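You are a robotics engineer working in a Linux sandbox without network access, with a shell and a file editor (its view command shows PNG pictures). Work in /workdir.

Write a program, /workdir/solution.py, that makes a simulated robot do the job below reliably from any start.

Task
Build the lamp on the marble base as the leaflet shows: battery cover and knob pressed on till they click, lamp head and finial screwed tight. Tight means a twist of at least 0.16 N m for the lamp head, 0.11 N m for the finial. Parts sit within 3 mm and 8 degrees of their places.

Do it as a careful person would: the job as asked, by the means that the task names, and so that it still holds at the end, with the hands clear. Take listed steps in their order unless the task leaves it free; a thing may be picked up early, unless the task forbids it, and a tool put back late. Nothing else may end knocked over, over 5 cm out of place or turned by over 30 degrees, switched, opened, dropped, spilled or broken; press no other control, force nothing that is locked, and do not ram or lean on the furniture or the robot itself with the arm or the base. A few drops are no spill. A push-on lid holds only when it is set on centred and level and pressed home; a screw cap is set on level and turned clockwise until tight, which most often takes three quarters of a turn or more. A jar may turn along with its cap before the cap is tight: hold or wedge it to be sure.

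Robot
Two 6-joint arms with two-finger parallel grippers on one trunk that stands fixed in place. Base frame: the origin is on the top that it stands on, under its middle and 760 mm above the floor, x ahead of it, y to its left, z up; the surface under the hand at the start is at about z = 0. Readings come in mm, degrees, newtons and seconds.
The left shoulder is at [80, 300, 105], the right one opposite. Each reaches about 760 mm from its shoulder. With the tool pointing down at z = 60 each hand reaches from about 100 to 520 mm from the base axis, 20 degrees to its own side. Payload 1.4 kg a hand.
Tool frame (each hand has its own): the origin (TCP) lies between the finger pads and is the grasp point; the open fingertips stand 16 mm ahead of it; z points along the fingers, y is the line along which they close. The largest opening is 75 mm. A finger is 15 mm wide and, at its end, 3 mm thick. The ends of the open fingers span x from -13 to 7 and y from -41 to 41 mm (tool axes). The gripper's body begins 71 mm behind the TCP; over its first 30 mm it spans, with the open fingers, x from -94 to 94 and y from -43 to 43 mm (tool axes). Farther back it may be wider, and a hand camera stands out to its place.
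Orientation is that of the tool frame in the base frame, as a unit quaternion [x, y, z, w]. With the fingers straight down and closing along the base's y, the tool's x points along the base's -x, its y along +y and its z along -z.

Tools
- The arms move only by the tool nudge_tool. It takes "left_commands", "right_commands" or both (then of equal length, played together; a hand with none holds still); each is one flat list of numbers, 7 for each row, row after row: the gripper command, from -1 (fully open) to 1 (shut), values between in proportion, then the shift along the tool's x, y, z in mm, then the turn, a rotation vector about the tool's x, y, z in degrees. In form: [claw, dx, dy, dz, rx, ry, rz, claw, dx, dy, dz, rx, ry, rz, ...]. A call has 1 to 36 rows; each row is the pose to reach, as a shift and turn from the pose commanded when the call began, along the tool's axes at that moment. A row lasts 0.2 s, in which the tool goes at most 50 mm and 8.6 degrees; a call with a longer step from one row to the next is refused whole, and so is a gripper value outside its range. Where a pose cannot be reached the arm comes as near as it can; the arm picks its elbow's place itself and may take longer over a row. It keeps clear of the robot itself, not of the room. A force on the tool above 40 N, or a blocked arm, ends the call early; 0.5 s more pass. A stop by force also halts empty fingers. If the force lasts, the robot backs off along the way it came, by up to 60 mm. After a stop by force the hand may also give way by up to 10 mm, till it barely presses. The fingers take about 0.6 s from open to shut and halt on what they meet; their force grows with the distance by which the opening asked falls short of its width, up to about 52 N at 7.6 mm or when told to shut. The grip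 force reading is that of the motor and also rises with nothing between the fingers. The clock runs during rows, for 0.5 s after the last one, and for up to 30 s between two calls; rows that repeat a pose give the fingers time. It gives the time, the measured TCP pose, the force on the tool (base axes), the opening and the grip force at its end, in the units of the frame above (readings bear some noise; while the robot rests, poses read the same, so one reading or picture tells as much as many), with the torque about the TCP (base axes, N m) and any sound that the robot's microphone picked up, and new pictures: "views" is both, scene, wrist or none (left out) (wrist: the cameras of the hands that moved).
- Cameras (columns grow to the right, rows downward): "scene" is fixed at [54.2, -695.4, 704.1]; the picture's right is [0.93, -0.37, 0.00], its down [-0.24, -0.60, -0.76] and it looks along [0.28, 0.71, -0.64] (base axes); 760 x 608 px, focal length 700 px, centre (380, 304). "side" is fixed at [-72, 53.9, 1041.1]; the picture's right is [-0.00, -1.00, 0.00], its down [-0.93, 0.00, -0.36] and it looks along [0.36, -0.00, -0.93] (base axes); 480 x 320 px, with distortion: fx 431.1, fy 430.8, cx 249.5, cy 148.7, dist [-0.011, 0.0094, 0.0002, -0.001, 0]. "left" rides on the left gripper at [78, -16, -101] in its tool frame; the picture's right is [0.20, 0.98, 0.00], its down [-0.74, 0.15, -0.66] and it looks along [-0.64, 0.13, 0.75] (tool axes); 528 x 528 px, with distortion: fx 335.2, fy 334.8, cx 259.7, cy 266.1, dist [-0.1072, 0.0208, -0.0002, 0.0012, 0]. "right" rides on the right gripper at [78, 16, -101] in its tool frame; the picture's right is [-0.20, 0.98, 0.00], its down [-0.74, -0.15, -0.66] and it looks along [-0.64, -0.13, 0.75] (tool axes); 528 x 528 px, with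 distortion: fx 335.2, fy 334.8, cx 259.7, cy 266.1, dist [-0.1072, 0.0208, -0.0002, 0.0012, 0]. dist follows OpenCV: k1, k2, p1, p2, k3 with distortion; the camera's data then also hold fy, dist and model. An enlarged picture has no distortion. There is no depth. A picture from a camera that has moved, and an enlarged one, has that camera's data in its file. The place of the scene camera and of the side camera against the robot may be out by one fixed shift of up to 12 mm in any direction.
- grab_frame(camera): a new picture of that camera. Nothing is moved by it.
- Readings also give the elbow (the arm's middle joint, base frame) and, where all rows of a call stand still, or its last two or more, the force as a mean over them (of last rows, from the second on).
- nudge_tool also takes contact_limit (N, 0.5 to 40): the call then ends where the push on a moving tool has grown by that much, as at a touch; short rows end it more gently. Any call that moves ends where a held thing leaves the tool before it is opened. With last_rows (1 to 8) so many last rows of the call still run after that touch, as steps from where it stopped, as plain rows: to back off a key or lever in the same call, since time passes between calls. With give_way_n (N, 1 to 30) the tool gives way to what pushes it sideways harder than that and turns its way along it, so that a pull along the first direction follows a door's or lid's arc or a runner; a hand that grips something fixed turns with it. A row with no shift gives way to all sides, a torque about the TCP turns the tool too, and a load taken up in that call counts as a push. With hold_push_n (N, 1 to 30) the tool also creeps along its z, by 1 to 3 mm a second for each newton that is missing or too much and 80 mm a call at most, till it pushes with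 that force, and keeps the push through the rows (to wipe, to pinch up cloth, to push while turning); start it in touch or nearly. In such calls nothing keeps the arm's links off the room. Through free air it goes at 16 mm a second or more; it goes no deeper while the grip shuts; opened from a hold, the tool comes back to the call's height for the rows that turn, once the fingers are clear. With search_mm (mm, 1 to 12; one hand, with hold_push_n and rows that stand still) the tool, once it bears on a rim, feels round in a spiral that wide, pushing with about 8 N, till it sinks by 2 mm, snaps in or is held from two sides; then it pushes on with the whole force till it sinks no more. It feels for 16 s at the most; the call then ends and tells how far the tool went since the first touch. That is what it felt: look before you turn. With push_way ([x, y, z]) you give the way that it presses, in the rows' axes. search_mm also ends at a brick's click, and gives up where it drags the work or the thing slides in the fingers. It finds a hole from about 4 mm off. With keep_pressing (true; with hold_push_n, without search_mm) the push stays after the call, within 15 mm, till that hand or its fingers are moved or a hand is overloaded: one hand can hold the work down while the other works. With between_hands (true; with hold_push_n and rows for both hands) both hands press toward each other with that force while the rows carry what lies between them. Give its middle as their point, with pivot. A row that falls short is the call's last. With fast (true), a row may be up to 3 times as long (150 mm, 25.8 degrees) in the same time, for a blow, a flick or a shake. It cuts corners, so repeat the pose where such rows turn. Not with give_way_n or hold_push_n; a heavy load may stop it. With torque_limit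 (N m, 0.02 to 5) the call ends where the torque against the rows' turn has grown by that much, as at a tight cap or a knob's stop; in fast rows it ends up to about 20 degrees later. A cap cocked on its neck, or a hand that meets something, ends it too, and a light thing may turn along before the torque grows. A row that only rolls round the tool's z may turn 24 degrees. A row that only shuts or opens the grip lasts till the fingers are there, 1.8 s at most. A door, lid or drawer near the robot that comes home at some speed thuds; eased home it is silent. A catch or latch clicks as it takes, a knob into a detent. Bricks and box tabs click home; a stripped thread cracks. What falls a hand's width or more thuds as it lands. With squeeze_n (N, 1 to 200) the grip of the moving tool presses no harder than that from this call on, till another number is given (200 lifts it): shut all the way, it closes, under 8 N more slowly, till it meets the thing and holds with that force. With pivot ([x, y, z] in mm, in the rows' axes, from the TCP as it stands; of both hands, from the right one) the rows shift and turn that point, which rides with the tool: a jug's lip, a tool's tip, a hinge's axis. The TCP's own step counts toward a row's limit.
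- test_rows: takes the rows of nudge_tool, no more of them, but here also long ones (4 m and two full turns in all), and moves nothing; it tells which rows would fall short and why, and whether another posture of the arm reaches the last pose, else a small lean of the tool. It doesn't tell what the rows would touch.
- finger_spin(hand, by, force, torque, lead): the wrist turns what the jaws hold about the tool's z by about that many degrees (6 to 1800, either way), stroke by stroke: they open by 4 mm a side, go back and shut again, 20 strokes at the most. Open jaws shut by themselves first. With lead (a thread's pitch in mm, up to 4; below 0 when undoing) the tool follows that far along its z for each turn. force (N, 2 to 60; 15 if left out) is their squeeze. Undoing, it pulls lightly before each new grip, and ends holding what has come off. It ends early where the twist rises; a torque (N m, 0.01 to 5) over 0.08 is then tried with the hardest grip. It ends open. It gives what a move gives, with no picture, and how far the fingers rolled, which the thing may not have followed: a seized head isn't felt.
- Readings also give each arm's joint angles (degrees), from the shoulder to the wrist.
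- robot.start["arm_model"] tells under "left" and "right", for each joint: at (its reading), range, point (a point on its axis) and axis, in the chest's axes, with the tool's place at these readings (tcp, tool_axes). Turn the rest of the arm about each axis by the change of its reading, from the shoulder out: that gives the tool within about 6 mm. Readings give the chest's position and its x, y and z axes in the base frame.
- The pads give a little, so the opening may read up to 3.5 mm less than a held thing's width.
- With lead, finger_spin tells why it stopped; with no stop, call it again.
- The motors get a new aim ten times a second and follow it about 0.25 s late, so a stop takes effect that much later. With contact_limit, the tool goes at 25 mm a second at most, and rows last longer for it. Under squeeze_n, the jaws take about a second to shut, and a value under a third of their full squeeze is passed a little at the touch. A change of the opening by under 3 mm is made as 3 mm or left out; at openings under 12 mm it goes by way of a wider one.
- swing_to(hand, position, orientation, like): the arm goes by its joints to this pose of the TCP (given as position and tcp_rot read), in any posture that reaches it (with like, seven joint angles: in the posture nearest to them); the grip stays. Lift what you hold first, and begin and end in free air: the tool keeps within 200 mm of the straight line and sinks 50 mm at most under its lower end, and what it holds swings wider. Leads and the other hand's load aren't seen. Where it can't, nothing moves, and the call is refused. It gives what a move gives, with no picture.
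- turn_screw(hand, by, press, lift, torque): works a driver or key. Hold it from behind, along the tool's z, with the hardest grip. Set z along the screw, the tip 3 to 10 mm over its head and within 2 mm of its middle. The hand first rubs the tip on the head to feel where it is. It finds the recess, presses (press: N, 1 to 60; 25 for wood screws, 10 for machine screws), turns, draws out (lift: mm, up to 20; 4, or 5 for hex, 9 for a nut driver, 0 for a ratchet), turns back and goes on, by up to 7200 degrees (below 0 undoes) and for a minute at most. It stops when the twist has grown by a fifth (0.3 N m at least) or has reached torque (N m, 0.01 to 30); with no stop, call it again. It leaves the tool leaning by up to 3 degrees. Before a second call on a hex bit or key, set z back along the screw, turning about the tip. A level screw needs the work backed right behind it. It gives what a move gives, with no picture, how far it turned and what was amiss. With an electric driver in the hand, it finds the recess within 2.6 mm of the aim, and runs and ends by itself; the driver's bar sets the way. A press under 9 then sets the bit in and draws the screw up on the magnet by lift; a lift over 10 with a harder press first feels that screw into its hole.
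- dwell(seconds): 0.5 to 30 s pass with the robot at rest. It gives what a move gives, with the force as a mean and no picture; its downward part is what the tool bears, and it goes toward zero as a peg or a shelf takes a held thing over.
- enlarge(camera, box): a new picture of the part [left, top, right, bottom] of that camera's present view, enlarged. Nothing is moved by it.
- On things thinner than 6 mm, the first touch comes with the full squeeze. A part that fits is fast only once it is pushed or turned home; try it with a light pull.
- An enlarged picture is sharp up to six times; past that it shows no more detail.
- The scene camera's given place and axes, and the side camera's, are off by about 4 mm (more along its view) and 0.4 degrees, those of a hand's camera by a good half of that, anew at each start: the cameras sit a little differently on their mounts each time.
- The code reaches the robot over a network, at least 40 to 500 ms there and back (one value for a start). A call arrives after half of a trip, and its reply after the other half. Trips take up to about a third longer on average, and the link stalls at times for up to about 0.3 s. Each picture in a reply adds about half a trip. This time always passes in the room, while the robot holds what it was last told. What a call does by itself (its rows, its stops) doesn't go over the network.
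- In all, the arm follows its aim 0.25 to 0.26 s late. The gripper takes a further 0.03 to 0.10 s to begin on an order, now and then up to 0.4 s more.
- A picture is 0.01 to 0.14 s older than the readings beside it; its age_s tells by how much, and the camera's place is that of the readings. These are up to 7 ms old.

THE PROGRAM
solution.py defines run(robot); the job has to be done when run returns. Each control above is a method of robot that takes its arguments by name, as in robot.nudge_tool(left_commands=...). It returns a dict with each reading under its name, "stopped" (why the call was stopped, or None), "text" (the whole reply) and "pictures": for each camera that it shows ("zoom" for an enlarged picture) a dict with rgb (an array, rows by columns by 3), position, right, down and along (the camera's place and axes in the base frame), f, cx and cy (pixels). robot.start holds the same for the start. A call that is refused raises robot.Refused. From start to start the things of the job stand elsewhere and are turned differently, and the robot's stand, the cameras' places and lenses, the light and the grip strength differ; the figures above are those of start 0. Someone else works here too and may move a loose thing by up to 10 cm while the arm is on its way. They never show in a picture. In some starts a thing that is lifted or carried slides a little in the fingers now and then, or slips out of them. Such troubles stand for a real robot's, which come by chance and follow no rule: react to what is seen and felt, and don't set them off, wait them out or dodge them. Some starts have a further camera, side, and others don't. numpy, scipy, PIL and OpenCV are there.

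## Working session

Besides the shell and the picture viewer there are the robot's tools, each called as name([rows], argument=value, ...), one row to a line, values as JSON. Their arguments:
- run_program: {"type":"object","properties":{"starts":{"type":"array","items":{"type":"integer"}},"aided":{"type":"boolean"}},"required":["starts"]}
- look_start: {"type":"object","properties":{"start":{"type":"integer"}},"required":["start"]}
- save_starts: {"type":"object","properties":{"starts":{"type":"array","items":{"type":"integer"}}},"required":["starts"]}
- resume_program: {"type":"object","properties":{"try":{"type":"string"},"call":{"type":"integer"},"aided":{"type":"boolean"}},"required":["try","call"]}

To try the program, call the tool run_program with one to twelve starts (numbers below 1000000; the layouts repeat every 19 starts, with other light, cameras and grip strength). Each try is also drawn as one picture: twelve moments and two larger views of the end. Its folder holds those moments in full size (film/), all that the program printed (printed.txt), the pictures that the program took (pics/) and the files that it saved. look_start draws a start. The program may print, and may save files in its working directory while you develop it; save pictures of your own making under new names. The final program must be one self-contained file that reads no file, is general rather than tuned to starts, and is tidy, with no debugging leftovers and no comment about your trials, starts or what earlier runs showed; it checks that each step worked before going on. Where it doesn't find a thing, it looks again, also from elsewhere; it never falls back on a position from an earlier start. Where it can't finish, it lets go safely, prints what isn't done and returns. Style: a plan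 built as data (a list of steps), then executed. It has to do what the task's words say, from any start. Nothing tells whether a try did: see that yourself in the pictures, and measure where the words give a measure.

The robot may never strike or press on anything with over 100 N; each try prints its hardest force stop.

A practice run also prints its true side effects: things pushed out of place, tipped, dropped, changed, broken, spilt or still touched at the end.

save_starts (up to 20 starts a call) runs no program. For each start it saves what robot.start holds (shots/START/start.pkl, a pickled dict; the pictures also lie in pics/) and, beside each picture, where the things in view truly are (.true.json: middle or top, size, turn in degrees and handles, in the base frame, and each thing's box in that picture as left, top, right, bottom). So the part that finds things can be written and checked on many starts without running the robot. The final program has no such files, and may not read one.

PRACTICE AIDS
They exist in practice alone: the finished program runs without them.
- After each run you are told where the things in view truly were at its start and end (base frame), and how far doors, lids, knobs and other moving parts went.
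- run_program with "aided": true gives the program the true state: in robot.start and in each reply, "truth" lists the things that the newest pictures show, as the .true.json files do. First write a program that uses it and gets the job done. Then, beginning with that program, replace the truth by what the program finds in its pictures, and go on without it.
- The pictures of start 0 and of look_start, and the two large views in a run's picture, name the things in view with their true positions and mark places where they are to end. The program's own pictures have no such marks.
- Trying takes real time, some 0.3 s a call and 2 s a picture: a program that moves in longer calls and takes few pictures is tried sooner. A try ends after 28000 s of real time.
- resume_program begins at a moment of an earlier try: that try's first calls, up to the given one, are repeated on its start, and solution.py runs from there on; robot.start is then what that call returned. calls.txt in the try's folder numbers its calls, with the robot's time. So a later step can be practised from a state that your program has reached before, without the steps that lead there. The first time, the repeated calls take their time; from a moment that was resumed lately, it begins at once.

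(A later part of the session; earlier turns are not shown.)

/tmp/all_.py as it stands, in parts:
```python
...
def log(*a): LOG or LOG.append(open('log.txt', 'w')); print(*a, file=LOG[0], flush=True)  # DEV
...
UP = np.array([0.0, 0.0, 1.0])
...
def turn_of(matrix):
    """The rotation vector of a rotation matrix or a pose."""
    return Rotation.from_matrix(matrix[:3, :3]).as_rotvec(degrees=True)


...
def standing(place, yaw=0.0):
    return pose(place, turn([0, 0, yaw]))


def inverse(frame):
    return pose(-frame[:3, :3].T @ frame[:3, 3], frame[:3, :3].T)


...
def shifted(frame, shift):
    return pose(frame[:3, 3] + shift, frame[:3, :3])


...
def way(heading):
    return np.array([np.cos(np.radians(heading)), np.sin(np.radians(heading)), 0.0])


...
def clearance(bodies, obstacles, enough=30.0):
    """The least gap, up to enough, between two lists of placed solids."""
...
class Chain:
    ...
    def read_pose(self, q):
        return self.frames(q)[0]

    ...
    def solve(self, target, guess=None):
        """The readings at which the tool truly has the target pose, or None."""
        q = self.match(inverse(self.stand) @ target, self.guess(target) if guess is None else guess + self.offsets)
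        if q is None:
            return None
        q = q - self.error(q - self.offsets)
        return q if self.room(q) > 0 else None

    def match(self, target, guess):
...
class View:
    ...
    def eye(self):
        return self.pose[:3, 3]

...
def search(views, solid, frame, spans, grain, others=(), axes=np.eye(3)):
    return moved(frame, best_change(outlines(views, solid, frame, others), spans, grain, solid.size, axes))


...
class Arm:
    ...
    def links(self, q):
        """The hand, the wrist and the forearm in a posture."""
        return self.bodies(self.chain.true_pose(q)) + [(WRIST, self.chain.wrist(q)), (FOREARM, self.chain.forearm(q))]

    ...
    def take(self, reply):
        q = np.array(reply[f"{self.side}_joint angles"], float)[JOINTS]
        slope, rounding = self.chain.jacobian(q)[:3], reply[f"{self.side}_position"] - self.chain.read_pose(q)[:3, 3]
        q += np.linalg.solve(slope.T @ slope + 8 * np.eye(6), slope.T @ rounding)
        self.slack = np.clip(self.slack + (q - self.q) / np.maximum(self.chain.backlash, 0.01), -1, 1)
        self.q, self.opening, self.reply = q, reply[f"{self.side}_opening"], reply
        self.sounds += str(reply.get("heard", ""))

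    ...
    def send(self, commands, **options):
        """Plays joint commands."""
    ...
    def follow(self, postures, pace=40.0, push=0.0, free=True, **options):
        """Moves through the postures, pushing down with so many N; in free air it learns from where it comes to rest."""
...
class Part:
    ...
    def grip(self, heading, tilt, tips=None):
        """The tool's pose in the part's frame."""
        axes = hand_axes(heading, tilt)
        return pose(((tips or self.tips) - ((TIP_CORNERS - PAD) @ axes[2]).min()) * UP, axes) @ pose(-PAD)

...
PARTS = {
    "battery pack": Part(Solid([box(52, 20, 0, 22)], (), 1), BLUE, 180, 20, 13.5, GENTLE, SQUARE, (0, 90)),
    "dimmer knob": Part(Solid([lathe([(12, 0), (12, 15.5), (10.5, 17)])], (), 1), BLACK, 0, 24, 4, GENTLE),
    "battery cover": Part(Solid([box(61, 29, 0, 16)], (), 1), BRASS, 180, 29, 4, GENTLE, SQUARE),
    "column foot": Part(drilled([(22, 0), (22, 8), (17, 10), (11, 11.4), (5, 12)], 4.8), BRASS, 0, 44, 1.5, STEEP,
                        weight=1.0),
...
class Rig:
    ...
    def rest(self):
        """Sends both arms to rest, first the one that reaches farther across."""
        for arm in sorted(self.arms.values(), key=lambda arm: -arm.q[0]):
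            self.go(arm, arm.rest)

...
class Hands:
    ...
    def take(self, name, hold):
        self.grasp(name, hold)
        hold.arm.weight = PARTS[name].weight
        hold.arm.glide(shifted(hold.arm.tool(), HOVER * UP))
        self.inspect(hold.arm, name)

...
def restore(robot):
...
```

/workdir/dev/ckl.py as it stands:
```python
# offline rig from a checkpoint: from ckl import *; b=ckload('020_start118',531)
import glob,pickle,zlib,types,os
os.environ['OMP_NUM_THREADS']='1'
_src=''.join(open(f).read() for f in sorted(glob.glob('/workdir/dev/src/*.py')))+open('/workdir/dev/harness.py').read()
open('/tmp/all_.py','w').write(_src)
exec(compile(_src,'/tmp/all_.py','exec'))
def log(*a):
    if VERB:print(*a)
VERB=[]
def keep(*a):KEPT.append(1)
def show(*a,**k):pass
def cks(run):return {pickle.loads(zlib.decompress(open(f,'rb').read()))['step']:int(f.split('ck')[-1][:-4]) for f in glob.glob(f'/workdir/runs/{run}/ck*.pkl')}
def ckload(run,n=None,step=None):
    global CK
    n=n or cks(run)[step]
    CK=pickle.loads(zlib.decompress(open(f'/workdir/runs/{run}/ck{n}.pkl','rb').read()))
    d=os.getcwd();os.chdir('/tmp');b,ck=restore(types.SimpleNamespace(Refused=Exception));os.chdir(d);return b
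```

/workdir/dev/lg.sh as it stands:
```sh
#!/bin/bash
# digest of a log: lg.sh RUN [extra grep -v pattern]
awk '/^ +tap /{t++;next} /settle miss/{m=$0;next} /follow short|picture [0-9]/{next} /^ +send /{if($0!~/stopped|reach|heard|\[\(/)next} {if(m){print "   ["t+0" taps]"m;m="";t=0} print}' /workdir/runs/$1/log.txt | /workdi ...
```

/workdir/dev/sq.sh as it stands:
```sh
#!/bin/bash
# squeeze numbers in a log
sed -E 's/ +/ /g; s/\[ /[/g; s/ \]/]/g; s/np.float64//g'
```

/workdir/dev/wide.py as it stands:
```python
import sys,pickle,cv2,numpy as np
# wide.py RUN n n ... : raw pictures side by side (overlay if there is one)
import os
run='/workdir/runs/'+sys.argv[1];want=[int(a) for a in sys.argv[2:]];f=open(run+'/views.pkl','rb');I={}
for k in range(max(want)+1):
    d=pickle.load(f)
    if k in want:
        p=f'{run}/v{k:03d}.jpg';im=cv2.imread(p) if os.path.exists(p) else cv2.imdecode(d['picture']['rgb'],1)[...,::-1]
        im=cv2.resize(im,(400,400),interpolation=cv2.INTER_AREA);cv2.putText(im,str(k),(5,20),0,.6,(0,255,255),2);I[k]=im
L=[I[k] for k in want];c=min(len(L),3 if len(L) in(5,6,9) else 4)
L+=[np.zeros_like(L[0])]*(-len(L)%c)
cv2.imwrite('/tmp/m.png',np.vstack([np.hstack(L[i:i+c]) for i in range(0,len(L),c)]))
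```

View /tmp/m.png

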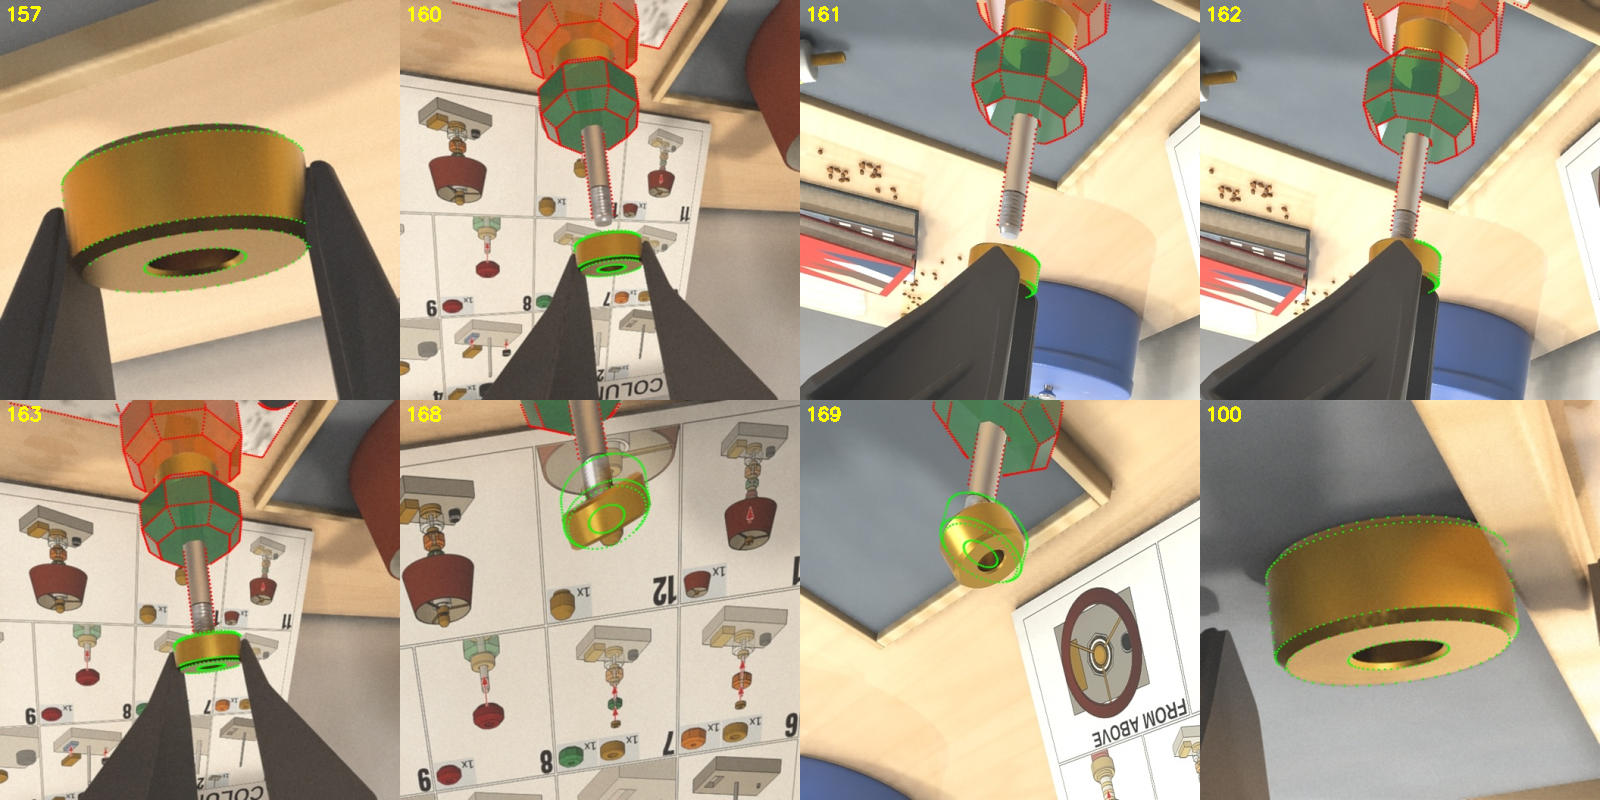

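```bash
cd /workdir/dev; X="^ +File|~~|watch|swing|^cover|review|weight"; t(){ echo "== $1"; W=${4:-150} ./lg.sh 023_start$1 "$X$5" | grep -m${6:-1} -B$3 "TROUBLE.*$2" | sed 's/\(TROUBLE[^[]*\).*/\1/'; }; t 138 "left the tool" 6; t 142 "left the tool" 6; t 147 "not in the fingers" 6; t 139 "base" 5 150 '|taps'; t 140 base 7 150 '|taps'; t 148 base 4 150 '|taps' 2; t 139 "no grip" 8 150; t 142 "lampshade is not" 3;  t 142 "column foot is not" 4; t 140 "bead is not" 3; t 148 "block is not" 3
```

```text
== 138
 locate green block [4.19 0.02 -1.01] [0. -0. -0.23] support 0.57 0.11
 locate green block [2.04 0.23 0.09] [0. -0. -0.29] support 0.54 0.26
 [1 taps] settle miss [0.57 0.01 -0.03 -0.09 0.55 0.44]
 fingers right 855.1 34.9 15.9 [440.32 -210.45 22.14] 
 inspect green block [-0.4 0.09 0.19] [-0.05 -0.72 0.37] held y -0.05 support 0.52
 HALT right 861.0 [496.69 -196.54 242.] F [0.1, -0.2, -1.6] 19.8 stopped in row 6 (right hand): the held thing left the tool
TROUBLE the right arm stopped in row 6 (right hand): the held thing left the tool 
== 142
 locate column foot [0.73 1.05 1.71] [-0. 0. -0.] support 0.55 0.17
 locate column foot [1.19 0.85 0.25] [-0. 0. -0.] support 0.42 0.29
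 [1 taps] settle miss [-0.18 -0.28 0.28 -0.11 0.39 0.12]
 fingers right 450.1 42.9 15.8 [253.68 -272.71 19.7] 
 inspect column foot [-0.79 0.6 0.29] [0.35 -0.12 -0.32] held y 0.04 support 0.6
 HALT right 461.9 [290.07 -209.87 98.65] F [0.4, 0.5, 0.0] 16.0 stopped in row 7 (right hand): the held thing left the tool
TROUBLE the right arm stopped in row 7 (right hand): the held thing left the tool 
== 147
 [1 taps] settle miss [0.13 -0.95 -0.6 0.13 0.18 -0.17]
 fingers right 509.1 47.6 15.4 [382.61 -280.88 23.13] 
 inspect clear block [0.32 0.38 -0.03] [-0.2 0.06 -0.01] held y 0.58 support 0.43
 cameras [-0.1 -0.04 0.67] [-0.33 0.13 2.06] [(0.53), (0.78)]
 sight [-0.6 0.29 -4.85] [0.7 -1.01 0.08] support [0.15 0.11] off [0.1 0.77 184.75] lean 1.6 [92, 93]
 lamp seen 0.66
TROUBLE the clear block is not in the fingers as it should be 
== 139
 fingers left 1621.2 23.1 16.5 [401.21 285.9 94.8] 
 inspect lampshade [0.34 -0.43 0.21] [0.05 -0.21 -0.02] held y -0.03 support 0.83
 cameras [-1.1 -0.62 0.8] [0.08 -0.02 0.74] [-0.31 1.14 -0.9] [0.0, (0.12), 0.0]
 sight [0.12 0.81 -0.21] [-0.04 -0.25 0.1] support [0.65 0.78 0.83] off [1.05 0.06 187.93] lean 0.2 [228, 229, 230]
 lamp seen 0.08
TROUBLE no longer in its place: base 
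== 140
 locate lamp head [0.05 -0.36 -0.8] [-0. 0. -1.24] support 0.49 0.11
 locate lamp head [-0.44 -0.61 -1.22] [-0. 0. -0.27] support 0.53 0.16
 fingers left 1152.1 39.5 16.5 [246.16 63.42 29.59] 
 inspect lamp head [0.6 -0.38 0.67] [0.01 -1.13 0.08] held y -0.87 support 0.58
 cameras [-1.76 0.35 -0.87] [0.97 -0.25 1.1] [(0.12), (0.05)]
 sight [1.76 -0.2 1.85] [-0.17 -0.15 0.03] support [0.42 0.6] off [4.62 -0.36 201.35] lean 2.8 [191, 192]
 lamp seen 0.06
TROUBLE no longer in its place: base 
== 148
 inspect lamp head [0.19 0.14 0.83] [-0.02 0.09 -0.51] held y -0.05 support 0.6
 cameras [2.45 1.79 0.75] [-2.22 -0.77 0.22] [(0.05), (0.17)]
 sight [-2.45 -0.92 0.28] [-0.24 0.09 -0.03] support [0.47 0.53] off [-3.04 0.43 195.32] lean 1.1 [189, 190]
 lamp seen 0.13
TROUBLE no longer in its place: base 
--
 inspect lamp head [0.96 -1.46 1.01] [-0.28 -0.54 -1.97] held y 1.24 support 0.6
 cameras [2.73 1.7 0.95] [-2.13 -1.47 0.1] [(0.06), (0.08)]
 sight [-2.12 -1.86 0.42] [-0.33 0.06 0.07] support [0.45 0.51] off [-3.32 -0.53 191.59] lean 0.4 [204, 205]
 lamp seen 0.17
TROUBLE no longer in its place: base 
== 139
 CHECK lamp head [0.14 -0.63 0.08] 1.1
CHECKPOINT 604 next step 12 [] wall 3951 cpu 394
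STEP diffuser tube
 way -9.779407711483417 ('right', 91, (-4.2)) relay -inf
 locate diffuser tube [1.77 0.29 -0.16] [0. 0. 1.14] support 0.01 0.23
TROUBLE the diffuser tube is not where it was 
 found diffuser tube [348.89 -11.19 19.11] 8 90 0.39
 way -inf None relay -inf
TROUBLE no grip takes the diffuser tube to its seat 
== 142
STEP lampshade
 way -9.742769393298087 ('left', 62, (-4.0)) relay -inf
 locate lampshade [-1. -0.38 -6.32] [0. 0. -0.24] support 0.07 0.44
TROUBLE the lampshade is not where it was 
== 142
 fingers right 466.9 51.5 0.1 [290.02 -209.86 98.63] 
 found column foot [282.13 -241.01 0.18] 0 0 0.39
 way -10.651894414435784 ('right', 40, (-4.8)) relay -inf
 locate column foot [1.15 -0.15 1.9] [0. 0. 0.] support 0.21 0.21
TROUBLE the column foot is not where it was 
== 140
 way -10.820362557412171 ('right', 40, (-5.3)) relay -inf
 locate red bead [-1.31 -2.67 1.19] [-0. 0. -0.] support 0.57 0.11
 locate red bead [0.13 -0.49 1.25] [-0. 0. 0.] support 0.04 0.12
TROUBLE the red bead is not where it was 
== 148
STEP clear block
 way -12.501084633153587 ('right', 40, (-7.1)) relay -inf
 locate clear block [2.16 -1.77 0.6] [0. 0. 4.99] support 0.05 0.05
TROUBLE the clear block is not where it was 
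```

```bash
cd /workdir/dev; python3 wide.py 023_start140 191 192; cp /tmp/m.png /tmp/a.png; python3 wide.py 023_start148 189 190; cp /tmp/m.png /tmp/b.png; python3 wide.py 023_start139 228 229 230; cp /tmp/m.png /tmp/c.png;  python3 wide.py 023_start147 92; python3 -c "
import cv2,numpy as np
r=lambda n:cv2.imread(f'/tmp/{n}.png')
cv2.imwrite('/tmp/m.png',np.vstack([np.hstack([r('a'),r('b')]),np.hstack([r('c'),r('m')])]))"; grep -h -B1 "lamp seen 0.[0-3]" ../runs/023_*/log.txt | ./sq.sh | grep -v '^--' | sed 's/.*support/support/' | paste - - | cut -c1-120
```

```text
support [0.22 0.29] off [-0.78 -1.49 174.76] lean 0.2 [104, 105]	 lamp seen 0.36
support [0.28 0.21] off [1.21 0.6 176.34] lean 0.8 [106, 107]	 lamp seen 0.34
support [0.35 0.64] off [1.52 2.48 195.93] lean 1.0 [118, 119]	 lamp seen 0.39
support [0.57 0.65] off [-0.4 -0.55 176.59] lean 0.3 [136, 137]	 lamp seen 0.39
support [0.65 0.78 0.83] off [1.05 0.06 187.93] lean 0.2 [228, 229, 230]	 lamp seen 0.08
support [0.78 0.75 0.83] off [0.97 0.58 188.84] lean 0.1 [247, 248, 249]	 lamp seen 0.27
support [0.42 0.6] off [4.62 -0.36 201.35] lean 2.8 [191, 192]	 lamp seen 0.06
support [0.62 0.38] off [3.04 1.54 267.12] lean 0.6 [223, 224]	 lamp seen 0.36
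support [0.75 0.75 0.84] off [1.11 0.81 190.83] lean 0.3 [237, 238, 239]	 lamp seen 0.24
support [0.72 0.75 0.82] off [2. 0.44 191.52] lean 0.3 [209, 210, 211]	 lamp seen 0.36
support [0.47 0.53] off [-3.04 0.43 195.32] lean 1.1 [189, 190]	 lamp seen 0.13
support [0.45 0.51] off [-3.32 -0.53 191.59] lean 0.4 [204, 205]	 lamp seen 0.17
support [0.47 0.53] off [-3.67 -0.61 186.27] lean 0.3 [219, 220]	 lamp seen 0.27
support [0.71 0.75 0.84] off [1.16 1.3 185.76] lean 0.5 [248, 249, 250]	 lamp seen 0.34
support [0.84 0.75 0.74] off [-1.11 -0.21 176.8] lean 0.7 [251, 252, 253]	 lamp seen 0.38
```

View /tmp/m.png

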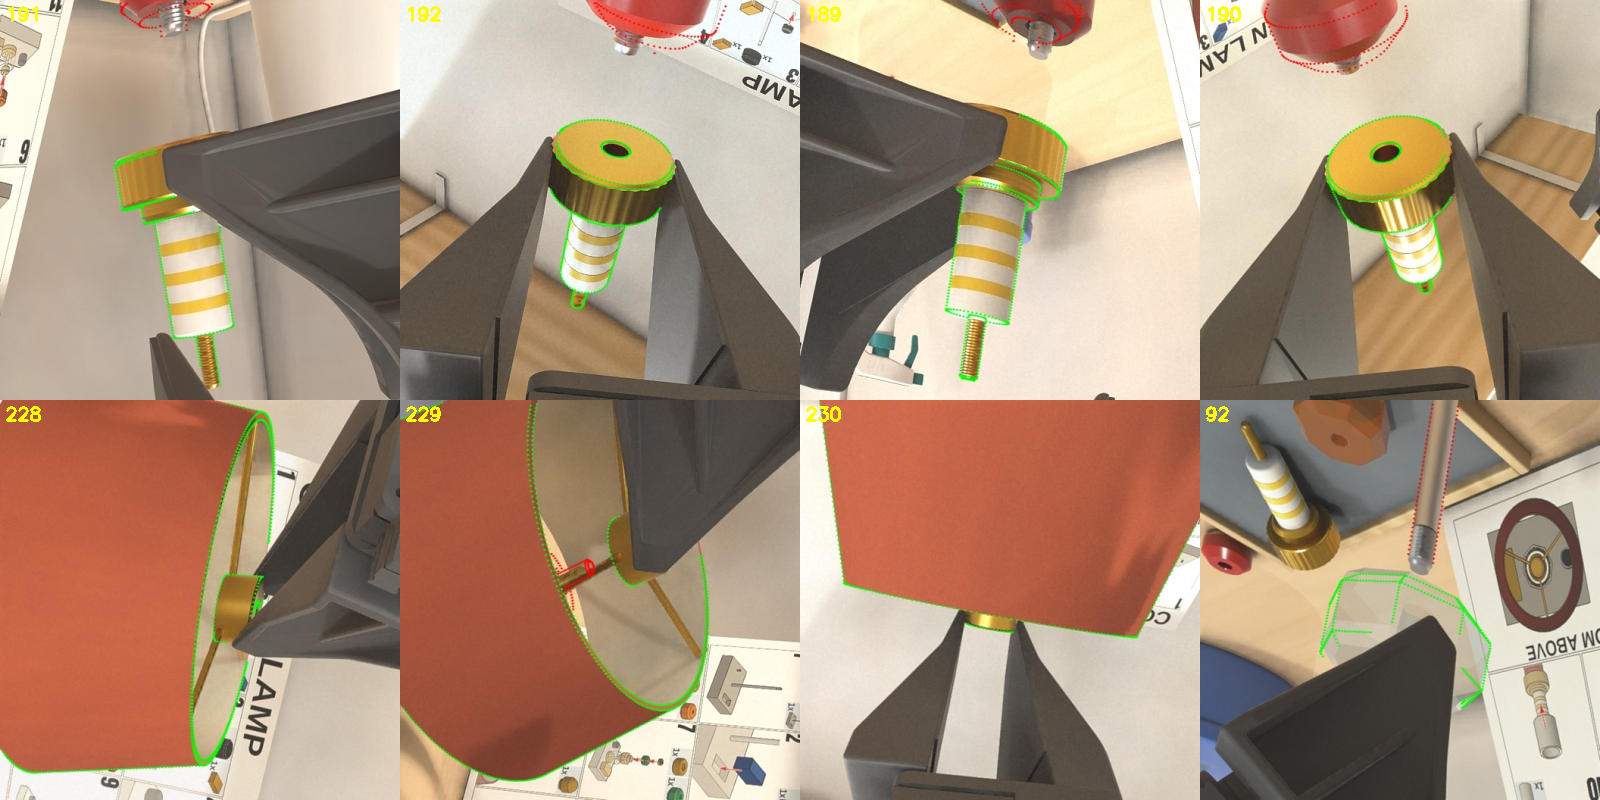

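```bash
cd /workdir/dev; cat > sup.py <<'E'
import glob,re,collections,numpy as np,sys
S=collections.defaultdict(list)
for f in glob.glob(f'/workdir/runs/{sys.argv[1]}_*/log.txt'):
    step=None
    for l in open(f):
        l=l.strip()
        if l.startswith('STEP'):step=l[5:]
        k=lambda n:'ring' if 'ring' in n else n
        if m:=re.match(r'found ([a-z ]+) \[.* ([\d.]+)$',l):S[k(m[1]),'found' if not step else 'seek'].append(float(m[2]))
        if m:=re.match(r'(locate|inspect) ([a-z ]+) \[.*support ([\d.]+)',l):S[k(m[2]),m[1]].append(float(m[3]))
        if m:=re.match(r'sight .*support \[([^\]]+)\]',l):S[k(step),'sight'].append(max(map(float,m[1].split())))
for n in dict.fromkeys(k[0] for k in S):
    print(f'{n:14s}',*[f"{s}:{' '.join(str(round(100*x)) for x in sorted(S[n,s])[:(9 if s in('locate','seek') else 3)])}|{round(100*np.median(S[n,s] or [0]))} " for s in('found','seek','locate','inspect','sight')])
E
python3 sup.py '02[03]'
```

```text
diffuser tube  found:52 66 68|74  seek:39 63 69 72 79 81 81|72  locate:1 40 43 43 44 44 45 46 48|59  inspect:22 42 45|56  sight:6 7 8|57 
battery pack   found:46 56 61|66  seek:69 73 76 80|74  locate:1 21 22 59 59 59 60 60 60|67  inspect:66 67 68|70  sight:56 58 58|70 
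column foot    found:47 54 60|74  seek:39 59|49  locate:21 34 37 41 42 42 44 45 49|59  inspect:54 55 60|64  sight:47 53 57|67 
lampshade      found:62 62 68|70  seek:58 63 64 69|64  locate:7 43 46 47 49 49 52 55 55|59  inspect:61 72 76|79  sight:51 56 57|78 
ring           found:37 43 45|64  seek:26 27 33 41 46 76 78|41  locate:38 38 39 40 40 40 40 42 42|60  inspect:48 48 54|62  sight:0 2 4|64 
battery cover  found:62 65 67|70  seek:26 26 26 27 31 32 33 33 36|31  locate:3 4 9 19 24 25 31 40 42|76  inspect:72 72 73|80  sight:53 61 64|80 
finial         found:45 46 48|56  seek:41 51 54 55 55 55 57|55  locate:40 44 44 45 46 46 47 47 47|52  inspect:50 52 53|57  sight:46 47 47|56 
red bead       found:51 52 52|61  seek:74|74  locate:4 49 51 51 53 54 56 57 59|63  inspect:60 62 66|69  sight:53 53 55|68 
lamp head      found:49 50 52|59  seek:53 59 64 66 66|64  locate:6 32 32 33 37 37 38 39 40|54  inspect:33 47 50|57  sight:36 37 37|52 
amber block    found:44 48 51|57  seek:63|63  locate:57 57 57 58 58 59 59 59 60|62  inspect:60 60 61|63  sight:55 57 58|64 
green block    found:34 35 44|51  seek:56 58 59|58  locate:46 50 51 52 52 53 53 53 54|56  inspect:51 52 53|56  sight:8 49 51|59 
clear block    found:24 33 34|39  seek:47 48 49|48  locate:1 5 34 34 36 40 40 40 41|46  inspect:33 38 40|43  sight:15 21 24|35 
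dimmer knob    found:37 39 41|52  seek:|0  locate:32 39 40 40 41 41 41 42 42|46  inspect:48 49 51|55  sight:27 38 40|53 
```

```bash
cd /workdir/dev; cat > e5.py <<'E'
def run(robot):
    b, ck = restore(robot)
    a = b.rig.arms['left']
    a.follow([np.array([0, -10, 85, 55, 90, 0.])])
    for j, size in enumerate([7, 6, 6, 8, 8, 8]):
        out = []
        for sign in (1, -1):
            e = np.eye(6)[j] * sign
            c = a.q + 2 * e
            a.send([c, c, c]); q0 = a.q[j]
            a.send([c + size * e]); q1 = a.q[j]; t1 = a.reply['time_s']
            a.take(b.rig.robot.dwell(seconds=1.0)); q2 = a.q[j]
            a.send([c + size * e * k for k in (1.5, 2, 2.5)]); q3 = a.q[j]
            a.take(b.rig.robot.dwell(seconds=1.0)); q4 = a.q[j]
            out += [q1 - q0, q2 - q1, q3 - q2, q4 - q3]
        print(j, np.round(out, 2))
    a.follow([a.rest])
E
python3 build.py e5.py
```

```text
2175 lines
```

run_program(starts=[3], aided=true)

```text
start 3: the program ran to its end; ended at 93 s after 68 calls; force stops 0; side effects: none; picture: runs/024_start3/film.png
truly, at the start (base frame, mm): column foot middle [212.0, -191.0, 11.0], turned -95.0 degrees; clear block middle [304.0, -139.0, 18.0], turned -42.0 degrees; spacer ring middle [302.0, -218.0, 10.0], turned 145.0 degrees; amber block middle [447.0, -140.0, 17.0], turned -50.0 degrees; spacer ring middle [453.0, -372.0, 5.0], turned 120.0 degrees; green block middle [233.0, -351.0, 10.0], turned 84.0 degrees; spacer ring middle [372.0, -131.0, 10.0], turned 28.0 degrees; red bead middle [177.0, -274.0, 14.0], turned -118.0 degrees; battery pack middle [254.0, 422.0, 11.0], turned 74.0 degrees; diffuser tube middle [270.0, 257.0, 26.0], turned 60.0 degrees; lampshade middle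 [457.0, 207.0, 49.0], turned -97.0 degrees; battery cover middle [326.0, 208.0, 13.0], turned -9.0 degrees; dimmer knob middle [247.0, 333.0, 14.0], turned -46.0 degrees; lamp head middle [369.0, -245.0, 19.0], turned -35.0 degrees; finial middle [336.0, 411.0, 12.0], turned -148.0 degrees; lamp parts tray middle [384.0, 253.0, 6.0], turned -97.0 degrees
truly, at the end (base frame, mm): column foot middle [212.0, -191.0, 11.0], turned -95.0 degrees; clear block middle [304.0, -139.0, 18.0], turned -42.0 degrees; spacer ring middle [302.0, -218.0, 10.0], turned 145.0 degrees; amber block middle [447.0, -140.0, 17.0], turned -50.0 degrees; spacer ring middle [453.0, -372.0, 5.0], turned 120.0 degrees; green block middle [233.0, -351.0, 10.0], turned 84.0 degrees; spacer ring middle [372.0, -131.0, 10.0], turned 28.0 degrees; red bead middle [177.0, -274.0, 14.0], turned -118.0 degrees; battery pack middle [254.0, 422.0, 11.0], turned 74.0 degrees; diffuser tube middle [270.0, 257.0, 26.0], turned 60.0 degrees; lampshade middle [457.0, 207.0, 49.0], turned -97.0 degrees; battery cover middle [326.0, 208.0, 13.0], turned -9.0 degrees; dimmer knob middle [247.0, 333.0, 14.0], turned -46.0 degrees; lamp head middle [369.0, -245.0, 19.0], turned -35.0 degrees; finial middle [336.0, 411.0, 12.0], turned -148.0 degrees; lamp parts tray middle [384.0, 253.0, 6.0], turned -97.0 degrees
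truly, parts that move: kettle lid turns from 0 (shut) to 82 (open) degrees: -0 at the start, -0 to -0 on the way, -0 at the end
0 [  6.87   0.19  10.81   0.03  -7.12  -0.19 -10.11  -0.06]
1 [ 5.95  0.11  9.05 -0.   -6.71 -0.18 -9.1  -0.02]
2 [ 6.21  0.01  8.89 -0.   -6.8  -0.04 -8.05 -0.01]
3 [  6.58   1.19  11.09   1.17  -7.58  -0.74 -11.07  -1.  ]
4 [  6.6    1.6   11.2    0.9   -6.89  -1.42 -10.81  -0.96]
5 [  6.7   1.4  11.2   1.   -7.   -1.4 -11.   -1. ]
```

```bash
cd /workdir/dev; cat > ent.py <<'E'
import glob,re,collections,numpy as np,sys
S=collections.defaultdict(list);num=lambda s:np.array(s.split(),float)
for f in glob.glob(f'/workdir/runs/{sys.argv[1]}_*/log.txt'):
    step=None
    for l in open(f):
        l=l.strip()
        if l.startswith('STEP'):step='ring' if 'ring' in l else l[5:];n=0
        if m:=re.match(r'sight .*off \[([^\]]+)\] lean ([\d.]+)',l):last=num(m[1]),float(m[2]);n+=1
        if m:=re.match(r'lowered \[([^\]]+)\] wanted \[([^\]]+)\]',l):
            d=num(m[1])-num(m[2]);S[step].append((last[0][2],last[1],d[2],np.hypot(*d[:2]),num(m[2])[2],n))
        if l.startswith('PULL'):S[step].append((last[0][2],last[1],num(l[6:-1])[2],0,0,n))
for n,a in S.items():
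    a=np.sort(a,0);print(f'{n:14s}',len(a),*[f"{t}:{a[0,k]:.1f}/{np.median(a[:,k]):.1f}/{a[-3,k]:.1f},{a[-2,k]:.1f},{a[-1,k]:.1f}" for k,t in enumerate('z lean short side drop sights'.split())])
E
python3 ent.py '02[03]'; grep -h CHECK ../runs/02[03]*/log.txt | grep -v POINT | ./sq.sh | tr -d '[]' | awk '{d=sqrt($(NF-1)^2+$(NF-2)^2+$(NF-3)^2); print d,$0}' | sort -rn | head -8
```

```text
battery pack   20 z:22.1/28.1/29.2,29.5,30.2 lean:0.2/0.9/1.6,1.7,6.4 short:-0.1/7.3/8.4,9.1,9.2 side:0.1/0.6/1.5,2.2,3.4 drop:-0.0/0.0/0.0,0.0,8.0 sights:3.0/4.0/8.0,8.0,13.0
dimmer knob    18 z:32.6/35.5/36.8,37.1,39.2 lean:0.4/1.1/1.5,1.5,1.8 short:-0.1/1.5/1.8,2.0,3.0 side:0.2/0.7/1.2,1.3,1.9 drop:-0.0/0.0/-0.0,-0.0,0.0 sights:3.0/3.0/4.0,4.0,5.0
battery cover  16 z:32.3/35.1/37.6,39.8,40.7 lean:0.2/0.8/1.4,1.9,2.7 short:-2.0/1.3/1.9,1.9,8.3 side:0.1/1.1/1.6,1.7,2.3 drop:-0.0/0.0/4.0,6.0,8.0 sights:3.0/3.0/5.0,6.0,7.0
column foot    16 z:162.5/164.9/165.6,166.0,166.8 lean:0.8/1.4/1.6,1.7,4.2 short:-1.6/0.8/1.5,1.8,1.9 side:0.1/1.1/1.8,1.9,2.6 drop:32.0/40.0/42.0,46.0,50.0 sights:3.0/3.0/4.0,4.0,5.0
clear block    16 z:162.3/164.2/166.3,166.8,167.2 lean:0.5/1.1/1.7,1.7,1.9 short:-1.4/0.3/1.6,2.2,3.9 side:0.5/1.1/1.9,2.2,4.1 drop:14.0/25.0/28.0,30.0,30.0 sights:3.0/3.0/4.0,4.0,5.0
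ring           48 z:161.4/165.4/168.5,168.6,168.8 lean:0.1/1.2/5.2,5.2,5.7 short:-1.0/0.8/4.5,17.5,27.2 side:0.1/0.9/2.7,5.5,7.3 drop:-0.0/0.0/6.0,6.0,6.0 sights:3.0/3.0/4.0,4.0,7.0
amber block    16 z:163.5/165.2/166.6,167.1,167.2 lean:0.7/1.1/1.5,1.7,1.7 short:-0.4/0.6/2.2,2.3,3.3 side:0.3/1.4/1.9,2.2,2.5 drop:0.0/0.0/-0.0,0.0,-0.0 sights:3.0/3.0/3.0,4.0,4.0
green block    16 z:162.4/164.8/166.3,166.7,167.4 lean:0.2/1.0/1.3,1.6,1.7 short:-1.4/0.4/0.8,1.3,1.4 side:0.5/0.8/1.1,1.3,2.1 drop:0.0/0.0/0.0,-0.0,0.0 sights:3.0/3.0/4.0,4.0,5.0
red bead       15 z:162.7/165.3/166.3,166.4,168.4 lean:0.3/1.0/2.0,2.0,2.5 short:-0.3/1.1/1.7,2.0,2.0 side:0.2/0.9/1.1,1.3,1.4 drop:-0.0/0.0/-0.0,0.0,-0.0 sights:3.0/3.0/4.0,5.0,7.0
lamp head      15 z:166.0/167.4/167.7,167.8,168.1 lean:0.1/0.4/0.6,0.7,0.7 short:0.0/0.7/1.0,1.1,1.2 side:0.0/0.0/0.0,0.0,0.0 drop:0.0/0.0/0.0,0.0,0.0 sights:3.0/3.0/4.0,5.0,6.0
diffuser tube  13 z:177.6/178.5/179.2,180.6,181.1 lean:0.4/1.0/1.2,1.3,4.0 short:-1.1/0.5/0.8,0.9,2.7 side:0.4/1.1/1.3,1.6,1.6 drop:-0.0/0.0/-0.0,0.0,0.0 sights:3.0/4.0/4.0,5.0,9.0
lampshade      13 z:164.1/166.5/167.7,168.6,169.3 lean:0.3/1.2/1.7,1.7,2.0 short:-0.7/0.9/1.2,2.5,17.5 side:0.3/1.0/2.2,2.4,5.2 drop:-0.0/0.0/0.0,0.0,0.0 sights:3.0/3.0/5.0,5.0,5.0
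finial         12 z:242.6/243.7/243.9,244.1,244.9 lean:0.2/0.6/1.3,1.3,1.4 short:0.3/0.8/1.2,1.3,2.0 side:0.0/0.0/0.0,0.0,0.0 drop:0.0/0.0/0.0,0.0,0.0 sights:3.0/3.0/4.0,5.0,7.0
2.76091  CHECK lamp head 0.07 -0.01 2.76 0.8
2.14478  CHECK lampshade -1.02 -1.09 1.54 0.2
1.8847  CHECK battery pack -0.3 -0.05 1.86 0.7
1.82168  CHECK diffuser tube 1.28 -0.49 -1.2 0.6
1.71374  CHECK column foot 0.56 0.68 -1.47 1.0
1.61248  CHECK lampshade 0.56 -1.16 0.97 0.0
1.56786  CHECK lampshade 0.47 -0.98 1.13 0.0
1.50157  CHECK lamp head 1.11 -0.05 -1.01 0.2
```

```bash
cd /workdir/dev; cat > t45.py <<'E'
import glob,re,numpy as np
num=lambda s:np.array(s.split(),float)
for f in sorted(glob.glob('/workdir/runs/02[03]_*/log.txt')):
    L=open(f).read().splitlines()
    for i,l in enumerate(L):
        if l.startswith('STEP'):step=l
        if m:=re.match(r' +lowered \[([^\]]+)\] wanted \[([^\]]+)\]',l):
            j=max(k for k in range(i) if L[k].startswith('    sight'));lean=float(re.search(r'lean ([\d.]+)',L[j])[1])
            if (lean>3.5 or (num(m[1])-num(m[2]))[2]>10) and '144' not in f:
                print(f[-11:-8],step);h=max(k for k in range(j) if L[k].startswith('    sight'))
                for x in L[h:i+1]:
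                    if re.match(' +(sight|lowered)',x):print(x[:130])
                    if re.match(' +settle',x):print('  ',num(x.split('[')[1][:-1])[:3],end='')
E
python3 t45.py | ./sq.sh
```

```text
114 STEP first ring
 sight [-0.71 -0.31 0.69] [-0.12 0.02 -0.01] support [0.66 0.61] off [-0.63 -0.07 177.11] lean 0.1 [106, 107]
 [0.63 0.12 -2.11] [0.23 0.18 -0.17] [0.23 0.18 -5.17] [-0.51 -0.43 0.58] [-0.51 -0.43 -4.42] [0.46 0.6 1.88] sight [-0.29 -0.05 -0.96] [-2.72 2.51 0.01] support [0.65 0.57] off [-0.8 -0.59 162.16] lean 5.2 [108, 109]
 lowered [2.01 0.78 1.22] wanted [0. -0. -0.]
118 STEP second ring
 sight [-0.54 0.01 0.04] [-0.28 0.21 0.02] support [0.62 0.65] off [0.04 0.29 175.04] lean 0.5 [141, 142]
 [-0.04 -0.29 -0.04] [-0.04 -0.29 -5.04] [-0.71 -0.58 -0.5] [-0.71 -0.58 -5.5] [-0.46 -0.38 -3.41] [0.74 0.54 3.48] sight [-0.16 -0.12 -0.15] [-1.74 1.66 0.01] support [0.64 0.54] off [-0.9 -0.65 161.36] lean 4.5 [143, 144]
 lowered [-0.58 0.52 0.17] wanted [0. -0. 0.]
122 STEP diffuser tube
 sight [-0.38 0.82 0.3] [0.36 0.61 0.03] support [0.11 0.52] off [-2.11 -0.37 185.06] lean 4.7 [202, 203]
 [2.33 0.42 2.94] [2.79 2.55 0.77] [1.35 0.93 1.28] [1.83 1.34 2.08] [0.45 -0.2 2.73] [2.23 1.78 2.53] [2.17 1.6 2.16] [1.18 0.29 2.75] [1.82 1.09 2.28] [1.82 1.07 -2.72] [-2.21 2.49 2.15] [-1.13 2.48 2.23] [-0.57 2.78 2.09] [-1.59 1.2 1.92] [-1.59 1.2 -3.08] [1.47 4.3 -2.13] [1.64 4.44 -0.72] sight [-0.87 2.86 2.4] [0.59 0.53 0.01] support [0.45 0.35] off [-2.24 -1.56 181.12] lean 4.0 [204, 205]
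 lowered [1.24 -0.34 2.71] wanted [0.2 0.12 0.]
138 STEP battery pack
 sight [0.46 -0.32 0.43] [-0.09 0.02 -0.07] support [0.71 0.63] off [0.63 -0.77 37.84] lean 1.1 [52, 53]
 [-0.7 0.7 -0.84] [0.94 -1.42 -0.31] [-1.26 1.44 -1.03] [0.58 -1.1 -0.43] [0.38 -0.69 -0.49] [-1.06 1.17 -0.99] [0.15 -0.4 -0.6] [0.15 -0.4 -5.6] [0.55 -0.96 0.47] [-0.25 0.08 0.23] [-0.25 0.08 -4.77] [-0.32 0.11 -4.5] [-1.75 0.35 -1.47] sight [-1.14 0.97 -0.19] [-0.78 5.71 0.14] support [0.58 0.54] off [0.67 0.56 28.28] lean 6.4 [54, 55]
 lowered [3.37 -0.2 9.08] wanted [-0. -0. -0.]
138 STEP column foot
 sight [-0.56 -0.99 0.91] [0.09 0.1 -0.02] support [0.67 0.59] off [-0.52 -0.84 176.07] lean 0.3 [92, 93]
 [0.44 0.89 -1.07] [-0.05 -0.22 3.78] [0.15 0.36 0.29] [0.15 0.36 -4.71] [2.33 1.86 1.06] [2.21 1.65 1.21] [1.59 1.16 0.83] [-0.6 -0.6 -0.31] [-0.6 -0.6 -5.31] [-0.3 -0.29 8.94] [-0.13 -0.19 0.44] sight [-0.08 -0.15 0.76] [3. -4.09 -0.1] support [0.7 0.74] off [0.06 0.04 165.32] lean 4.2 [94, 95]
 lowered [1.76 -0.04 50.83] wanted [0. -0. 50.]
138 STEP lampshade
 sight [-0.87 0.45 0.25] [0.26 0.24 0.12] support [0.63 0.76 0.74] off [-0.33 1.54 176.11] lean 1.0 [243, 244, 245]
 [0.77 -0.43 0.4] [-1.04 1.11 -2.46] [-0.19 0.58 -1.19] [0.56 -0.47 0.19] [-0.24 0.54 -1.23] [-0.22 0.53 -6.23] [0.98 -0.55 1.81] [0.29 0.47 0.53] [0.29 0.47 -4.47] [-0.07 0.88 -1.83] sight [0.17 -0.37 0.94] [-0.13 -0.05 0.02] support [0.73 0.78 0.61] off [-0.04 -1.04 169.28] lean 0.9 [246, 247, 248]
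 lowered [4.96 -3.6 17.49] wanted [1.14 -0.07 0.]
142 STEP second ring
 sight [-0.31 0.38 -0.45] [0.24 -0.03 0.] support [0.68 0.61] off [-0.28 0.23 173.7] lean 0.8 [144, 145]
 [0.31 -0.19 1.3] [0.31 -0.19 -3.7] [-0.44 0.22 1.83] [-0.23 0.33 1.91] [0.4 -0.03 -1.56] [0.4 -0.03 -6.56] [-1.11 0.68 -3.93] [-1.41 0.55 -2.78] sight [-0.53 0.24 0.65] [1.83 4.58 -0.03] support [0.56 0.49] off [0.83 -0.44 168.43] lean 5.7 [146, 147]
 lowered [6.45 -3.51 17.53] wanted [-0. -0. 0.]
142 STEP third ring
 sight [0.09 0.04 -0.2] [0.11 -0.06 0.02] support [0.65 0.66] off [-0.38 -0.27 173.7] lean 0.4 [178, 179]
 [0.34 0.32 1.3] [0.34 0.32 -3.7] [-0.46 -0.49 0.65] [-0.46 -0.49 -4.35] [-0.93 0.02 -4.11] [-1.39 0.19 -3.] sight [-0.6 -0.1 0.58] [1.51 3.65 -0.05] support [0.65 0.54] off [0.74 -0.39 168.58] lean 4.1 [180, 181]
 lowered [0.9 0.45 0.78] wanted [0. -0. 0.]
151 STEP second ring
 sight [-0.07 -0.13 0.01] [-0.08 0.18 0.01] support [0.67 0.62] off [0.14 0.12 174.76] lean 0.4 [140, 141]
 [-0.15 -0.1 0.24] [-0.15 -0.1 -4.76] [-0.43 -0.15 2.75] [-0.05 -0.17 0.99] [-0.05 -0.17 -4.01] [0.11 0.07 -1.04] sight [-0.45 0.07 0.49] [-1.21 1.86 0.02] support [0.61 0.62] off [-0.55 -0.08 166.53] lean 3.6 [142, 143]
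 lowered [0.84 0.52 1.72] wanted [0. -0. 0.]
```

```bash
cd /workdir/dev; cat > e6.py <<'E'
def run(robot):
    b, ck = restore(robot)
    a = b.rig.arms['left']; rng = np.random.default_rng(1); R = []; foot = b.things['left foot']
    while len(R) < 260:
        bearing, r = rng.uniform([-75, 85], [60, 190])
        T = standing(foot[1][:3, 3] + r * way(bearing) + 5 * UP, 0) @ PARTS['finial'].grip(bearing + rng.uniform(-130, 130), rng.uniform(-25, 50))
        q = a.chain.solve(T); up = a.chain.solve(shifted(T, 40 * UP))
        if q is None or up is None: continue
        a.opening = 75; c = [clearance([l], [foot], 80) for l in a.links(q)]
        if not -12 < min(c) < 40: continue
        far = np.r_[q[0], a.rest[1:]]
        rows = [[-1, *w[:3, 3], *turn_of(w)] for w in inverse(a.command) @ np.array([a.chain.read_pose(x) for x in (far, (far + up) / 2, up, q)])]
        try: text = b.rig.robot.test_rows(left_commands=np.ravel(rows).tolist())
        except Exception as e: text = dict(text=str(e))
        R.append((q, c, T, {k: v for k, v in text.items() if k != 'pictures'}))
    pickle.dump(R, open('tests.pkl', 'wb'))
E
python3 build.py e6.py
```

```text
2174 lines
```

run_program(starts=[5], aided=true)

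```text
start 5: the program ran to its end; ended at 83 s after 266 calls; force stops 0; side effects: none; picture: runs/025_start5/film.png
truly, at the start (base frame, mm): column foot middle [256.0, -265.0, 11.0], turned 39.0 degrees; clear block middle [341.0, -421.0, 13.0], turned 157.0 degrees; spacer ring middle [314.0, -233.0, 10.0], turned -147.0 degrees; amber block middle [486.0, -188.0, 17.0], turned -86.0 degrees; spacer ring middle [367.0, -203.0, 10.0], turned -56.0 degrees; green block middle [425.0, -217.0, 15.0], turned -102.0 degrees; spacer ring middle [242.0, -206.0, 10.0], turned 24.0 degrees; red bead middle [471.0, -359.0, 15.0], turned 171.0 degrees; battery pack middle [253.0, 245.0, 16.0], turned -145.0 degrees; diffuser tube middle [223.0, 112.0, 26.0], turned -86.0 degrees; lampshade middle [412.0, 195.0, 49.0], turned -86.0 degrees; battery cover middle [289.0, 135.0, 13.0], turned 2.0 degrees; dimmer knob middle [292.0, 340.0, 9.0], turned -18.0 degrees; lamp head middle [476.0, -293.0, 19.0], turned -150.0 degrees; finial middle [187.0, 250.0, 17.0], turned -86.0 degrees; lamp parts tray middle [381.0, -268.0, 6.0], turned -86.0 degrees
truly, at the end (base frame, mm): column foot middle [256.0, -265.0, 11.0], turned 39.0 degrees; clear block middle [341.0, -421.0, 13.0], turned 157.0 degrees; spacer ring middle [314.0, -233.0, 10.0], turned -147.0 degrees; amber block middle [486.0, -188.0, 17.0], turned -86.0 degrees; spacer ring middle [367.0, -203.0, 10.0], turned -56.0 degrees; green block middle [425.0, -217.0, 15.0], turned -102.0 degrees; spacer ring middle [242.0, -206.0, 10.0], turned 24.0 degrees; red bead middle [471.0, -359.0, 15.0], turned 171.0 degrees; battery pack middle [253.0, 245.0, 16.0], turned -145.0 degrees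; diffuser tube middle [223.0, 112.0, 26.0], turned -86.0 degrees; lampshade middle [412.0, 195.0, 49.0], turned -86.0 degrees; battery cover middle [289.0, 135.0, 13.0], turned 2.0 degrees; dimmer knob middle [292.0, 340.0, 9.0], turned -18.0 degrees; lamp head middle [476.0, -293.0, 19.0], turned -150.0 degrees; finial middle [187.0, 250.0, 17.0], turned -86.0 degrees; kettle lid middle [469.0, 456.0, 215.0], turned to -0.0 degrees (shut 0.0, open 82.0)
truly, parts that move: kettle lid turns from 0 (shut) to 82 (open) degrees: -0 at the start, -0 to -0 on the way, -0 at the end
```

```bash
cd /workdir/dev; cat > t46.py <<'E'
from ckl import *
import re,collections
R=pickle.load(open('/workdir/runs/025_start5/tests.pkl','rb'))
print(list(R[0][3]))
C=collections.Counter(re.sub(r'[-\d.]+','#',r[3]['text'])[:230] for r in R)
for k,v in C.most_common(6):print(v,k)
E
python3 t46.py
```

```text
['stopped', 'text', 'left hand would fall short', 'truth']
164 every row is in reach
31 left hand would fall short: row #, # (row #: the arm would meet the robot's body; short by # mm and # degrees; no clear posture reaches the last pose from here; it does with the tool turned by [#, #, #] degrees about the base axes
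31 left hand would fall short: row # (row #: the arm would meet the robot's body; short by # mm and # degrees; no clear posture reaches the last pose from here; it does with the tool turned by [#, #, #] degrees about the base axes)
24 left hand would fall short: row #, # (row #: the arm would meet the robot's body; short by # mm and # degrees; no clear posture reaches the last pose from here)
4 left hand would fall short: row #, # (row #: the arm would meet the robot's body; short by # mm and # degrees; another posture of the arm reaches the last pose)
2 left hand would fall short: row # (row #: the arm would meet the robot's body; short by # mm and # degrees; no clear posture reaches the last pose from here)
```

```bash
cd /workdir/dev; cat >> t46.py <<'E'
print()
ok=np.array(['every row' in r[3]['text'] for r in R]);c=np.array([r[1] for r in R]);c=np.c_[c[:,0],c[:,1:3].min(1),c[:,3:]]
for k,n in enumerate('palm finger camera wrist forearm'.split()):
    s=c.argmin(1)==k
    print(n,'ok least',np.sort(c[ok,k])[:8].round(),'| bad (when nearest) most',np.sort(c[~ok&s,k])[::-1][:10].round())
import itertools
best=min(((((c<m).any(1)&ok).sum()+6*(~(c<m).any(1)&~ok).sum(),((c<m).any(1)&ok).sum(),m) for m in itertools.product(range(0,40,3),range(0,40,3),range(-10,30,3),range(0,50,5),(0,20))));print(best)
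for r in [r for r,x,o in zip(R,c,ok) if not o and not (x<best[2]).any()]:print(r[0].round(),np.round(r[1]),r[3]['text'][28:120])
E
python3 t46.py | tail -n +8 | ./sq.sh
```

```text
palm ok least [10. 21. 23. 24. 25. 26. 26. 26.] | bad (when nearest) most []
finger ok least [4. 10. 11. 12. 12. 12. 12. 12.] | bad (when nearest) most [30. 29. 27. 24. 24. 22. 20. 20. 19. 19.]
camera ok least [-11. -10. -9. -8. -8. -7. -7. -6.] | bad (when nearest) most [14. 6. 2. 1. 1. -2. -3. -3. -4. -4.]
wrist ok least [42. 49. 49. 53. 56. 57. 57. 58.] | bad (when nearest) most []
forearm ok least [57. 76. 76. 80. 80. 80. 80. 80.] | bad (when nearest) most []
(np.int64(88), np.int64(52), (0, 21, 2, 0, 0))
[102. -13. 144. 64. 129. 111.] [59. 29. 80. 72. 80. 80.] row 4 (row 4: the arm would meet the robot's body; short by 20.0 mm and 0.0 degrees; no clea
[-94. -11. 144. 58. 71. 59.] [58. 27. 80. 64. 80. 80.] row 4 (row 4: the arm would meet the robot's body; short by 20.0 mm and 0.0 degrees; no clea
[64. -13. 146. 57. 106. -65.] [55. 80. 24. 62. 77. 80.] row 4 (row 4: the arm would meet the robot's body; short by 13.0 mm and 0.0 degrees; no clea
[89. -22. 145. 57. 89. -105.] [52. 80. 22. 76. 72. 80.] row 3, 4 (row 3: joint 6 at its end (1 is at the shoulder); short by 62.0 mm and 166.0 degre
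[94. -20. 146. 54. 97. -94.] [60. 80. 30. 80. 76. 80.] row 4 (row 4: the arm would meet the robot's body; short by 10.0 mm and 0.0 degrees; no clea
[48. -8. 140. 61. 78. 42.] [36. 24. 80. 30. 80. 80.] row 3, 4 (row 3: the arm would meet the robot's body; short by 6.0 mm and 2.0 degrees; no cl
```

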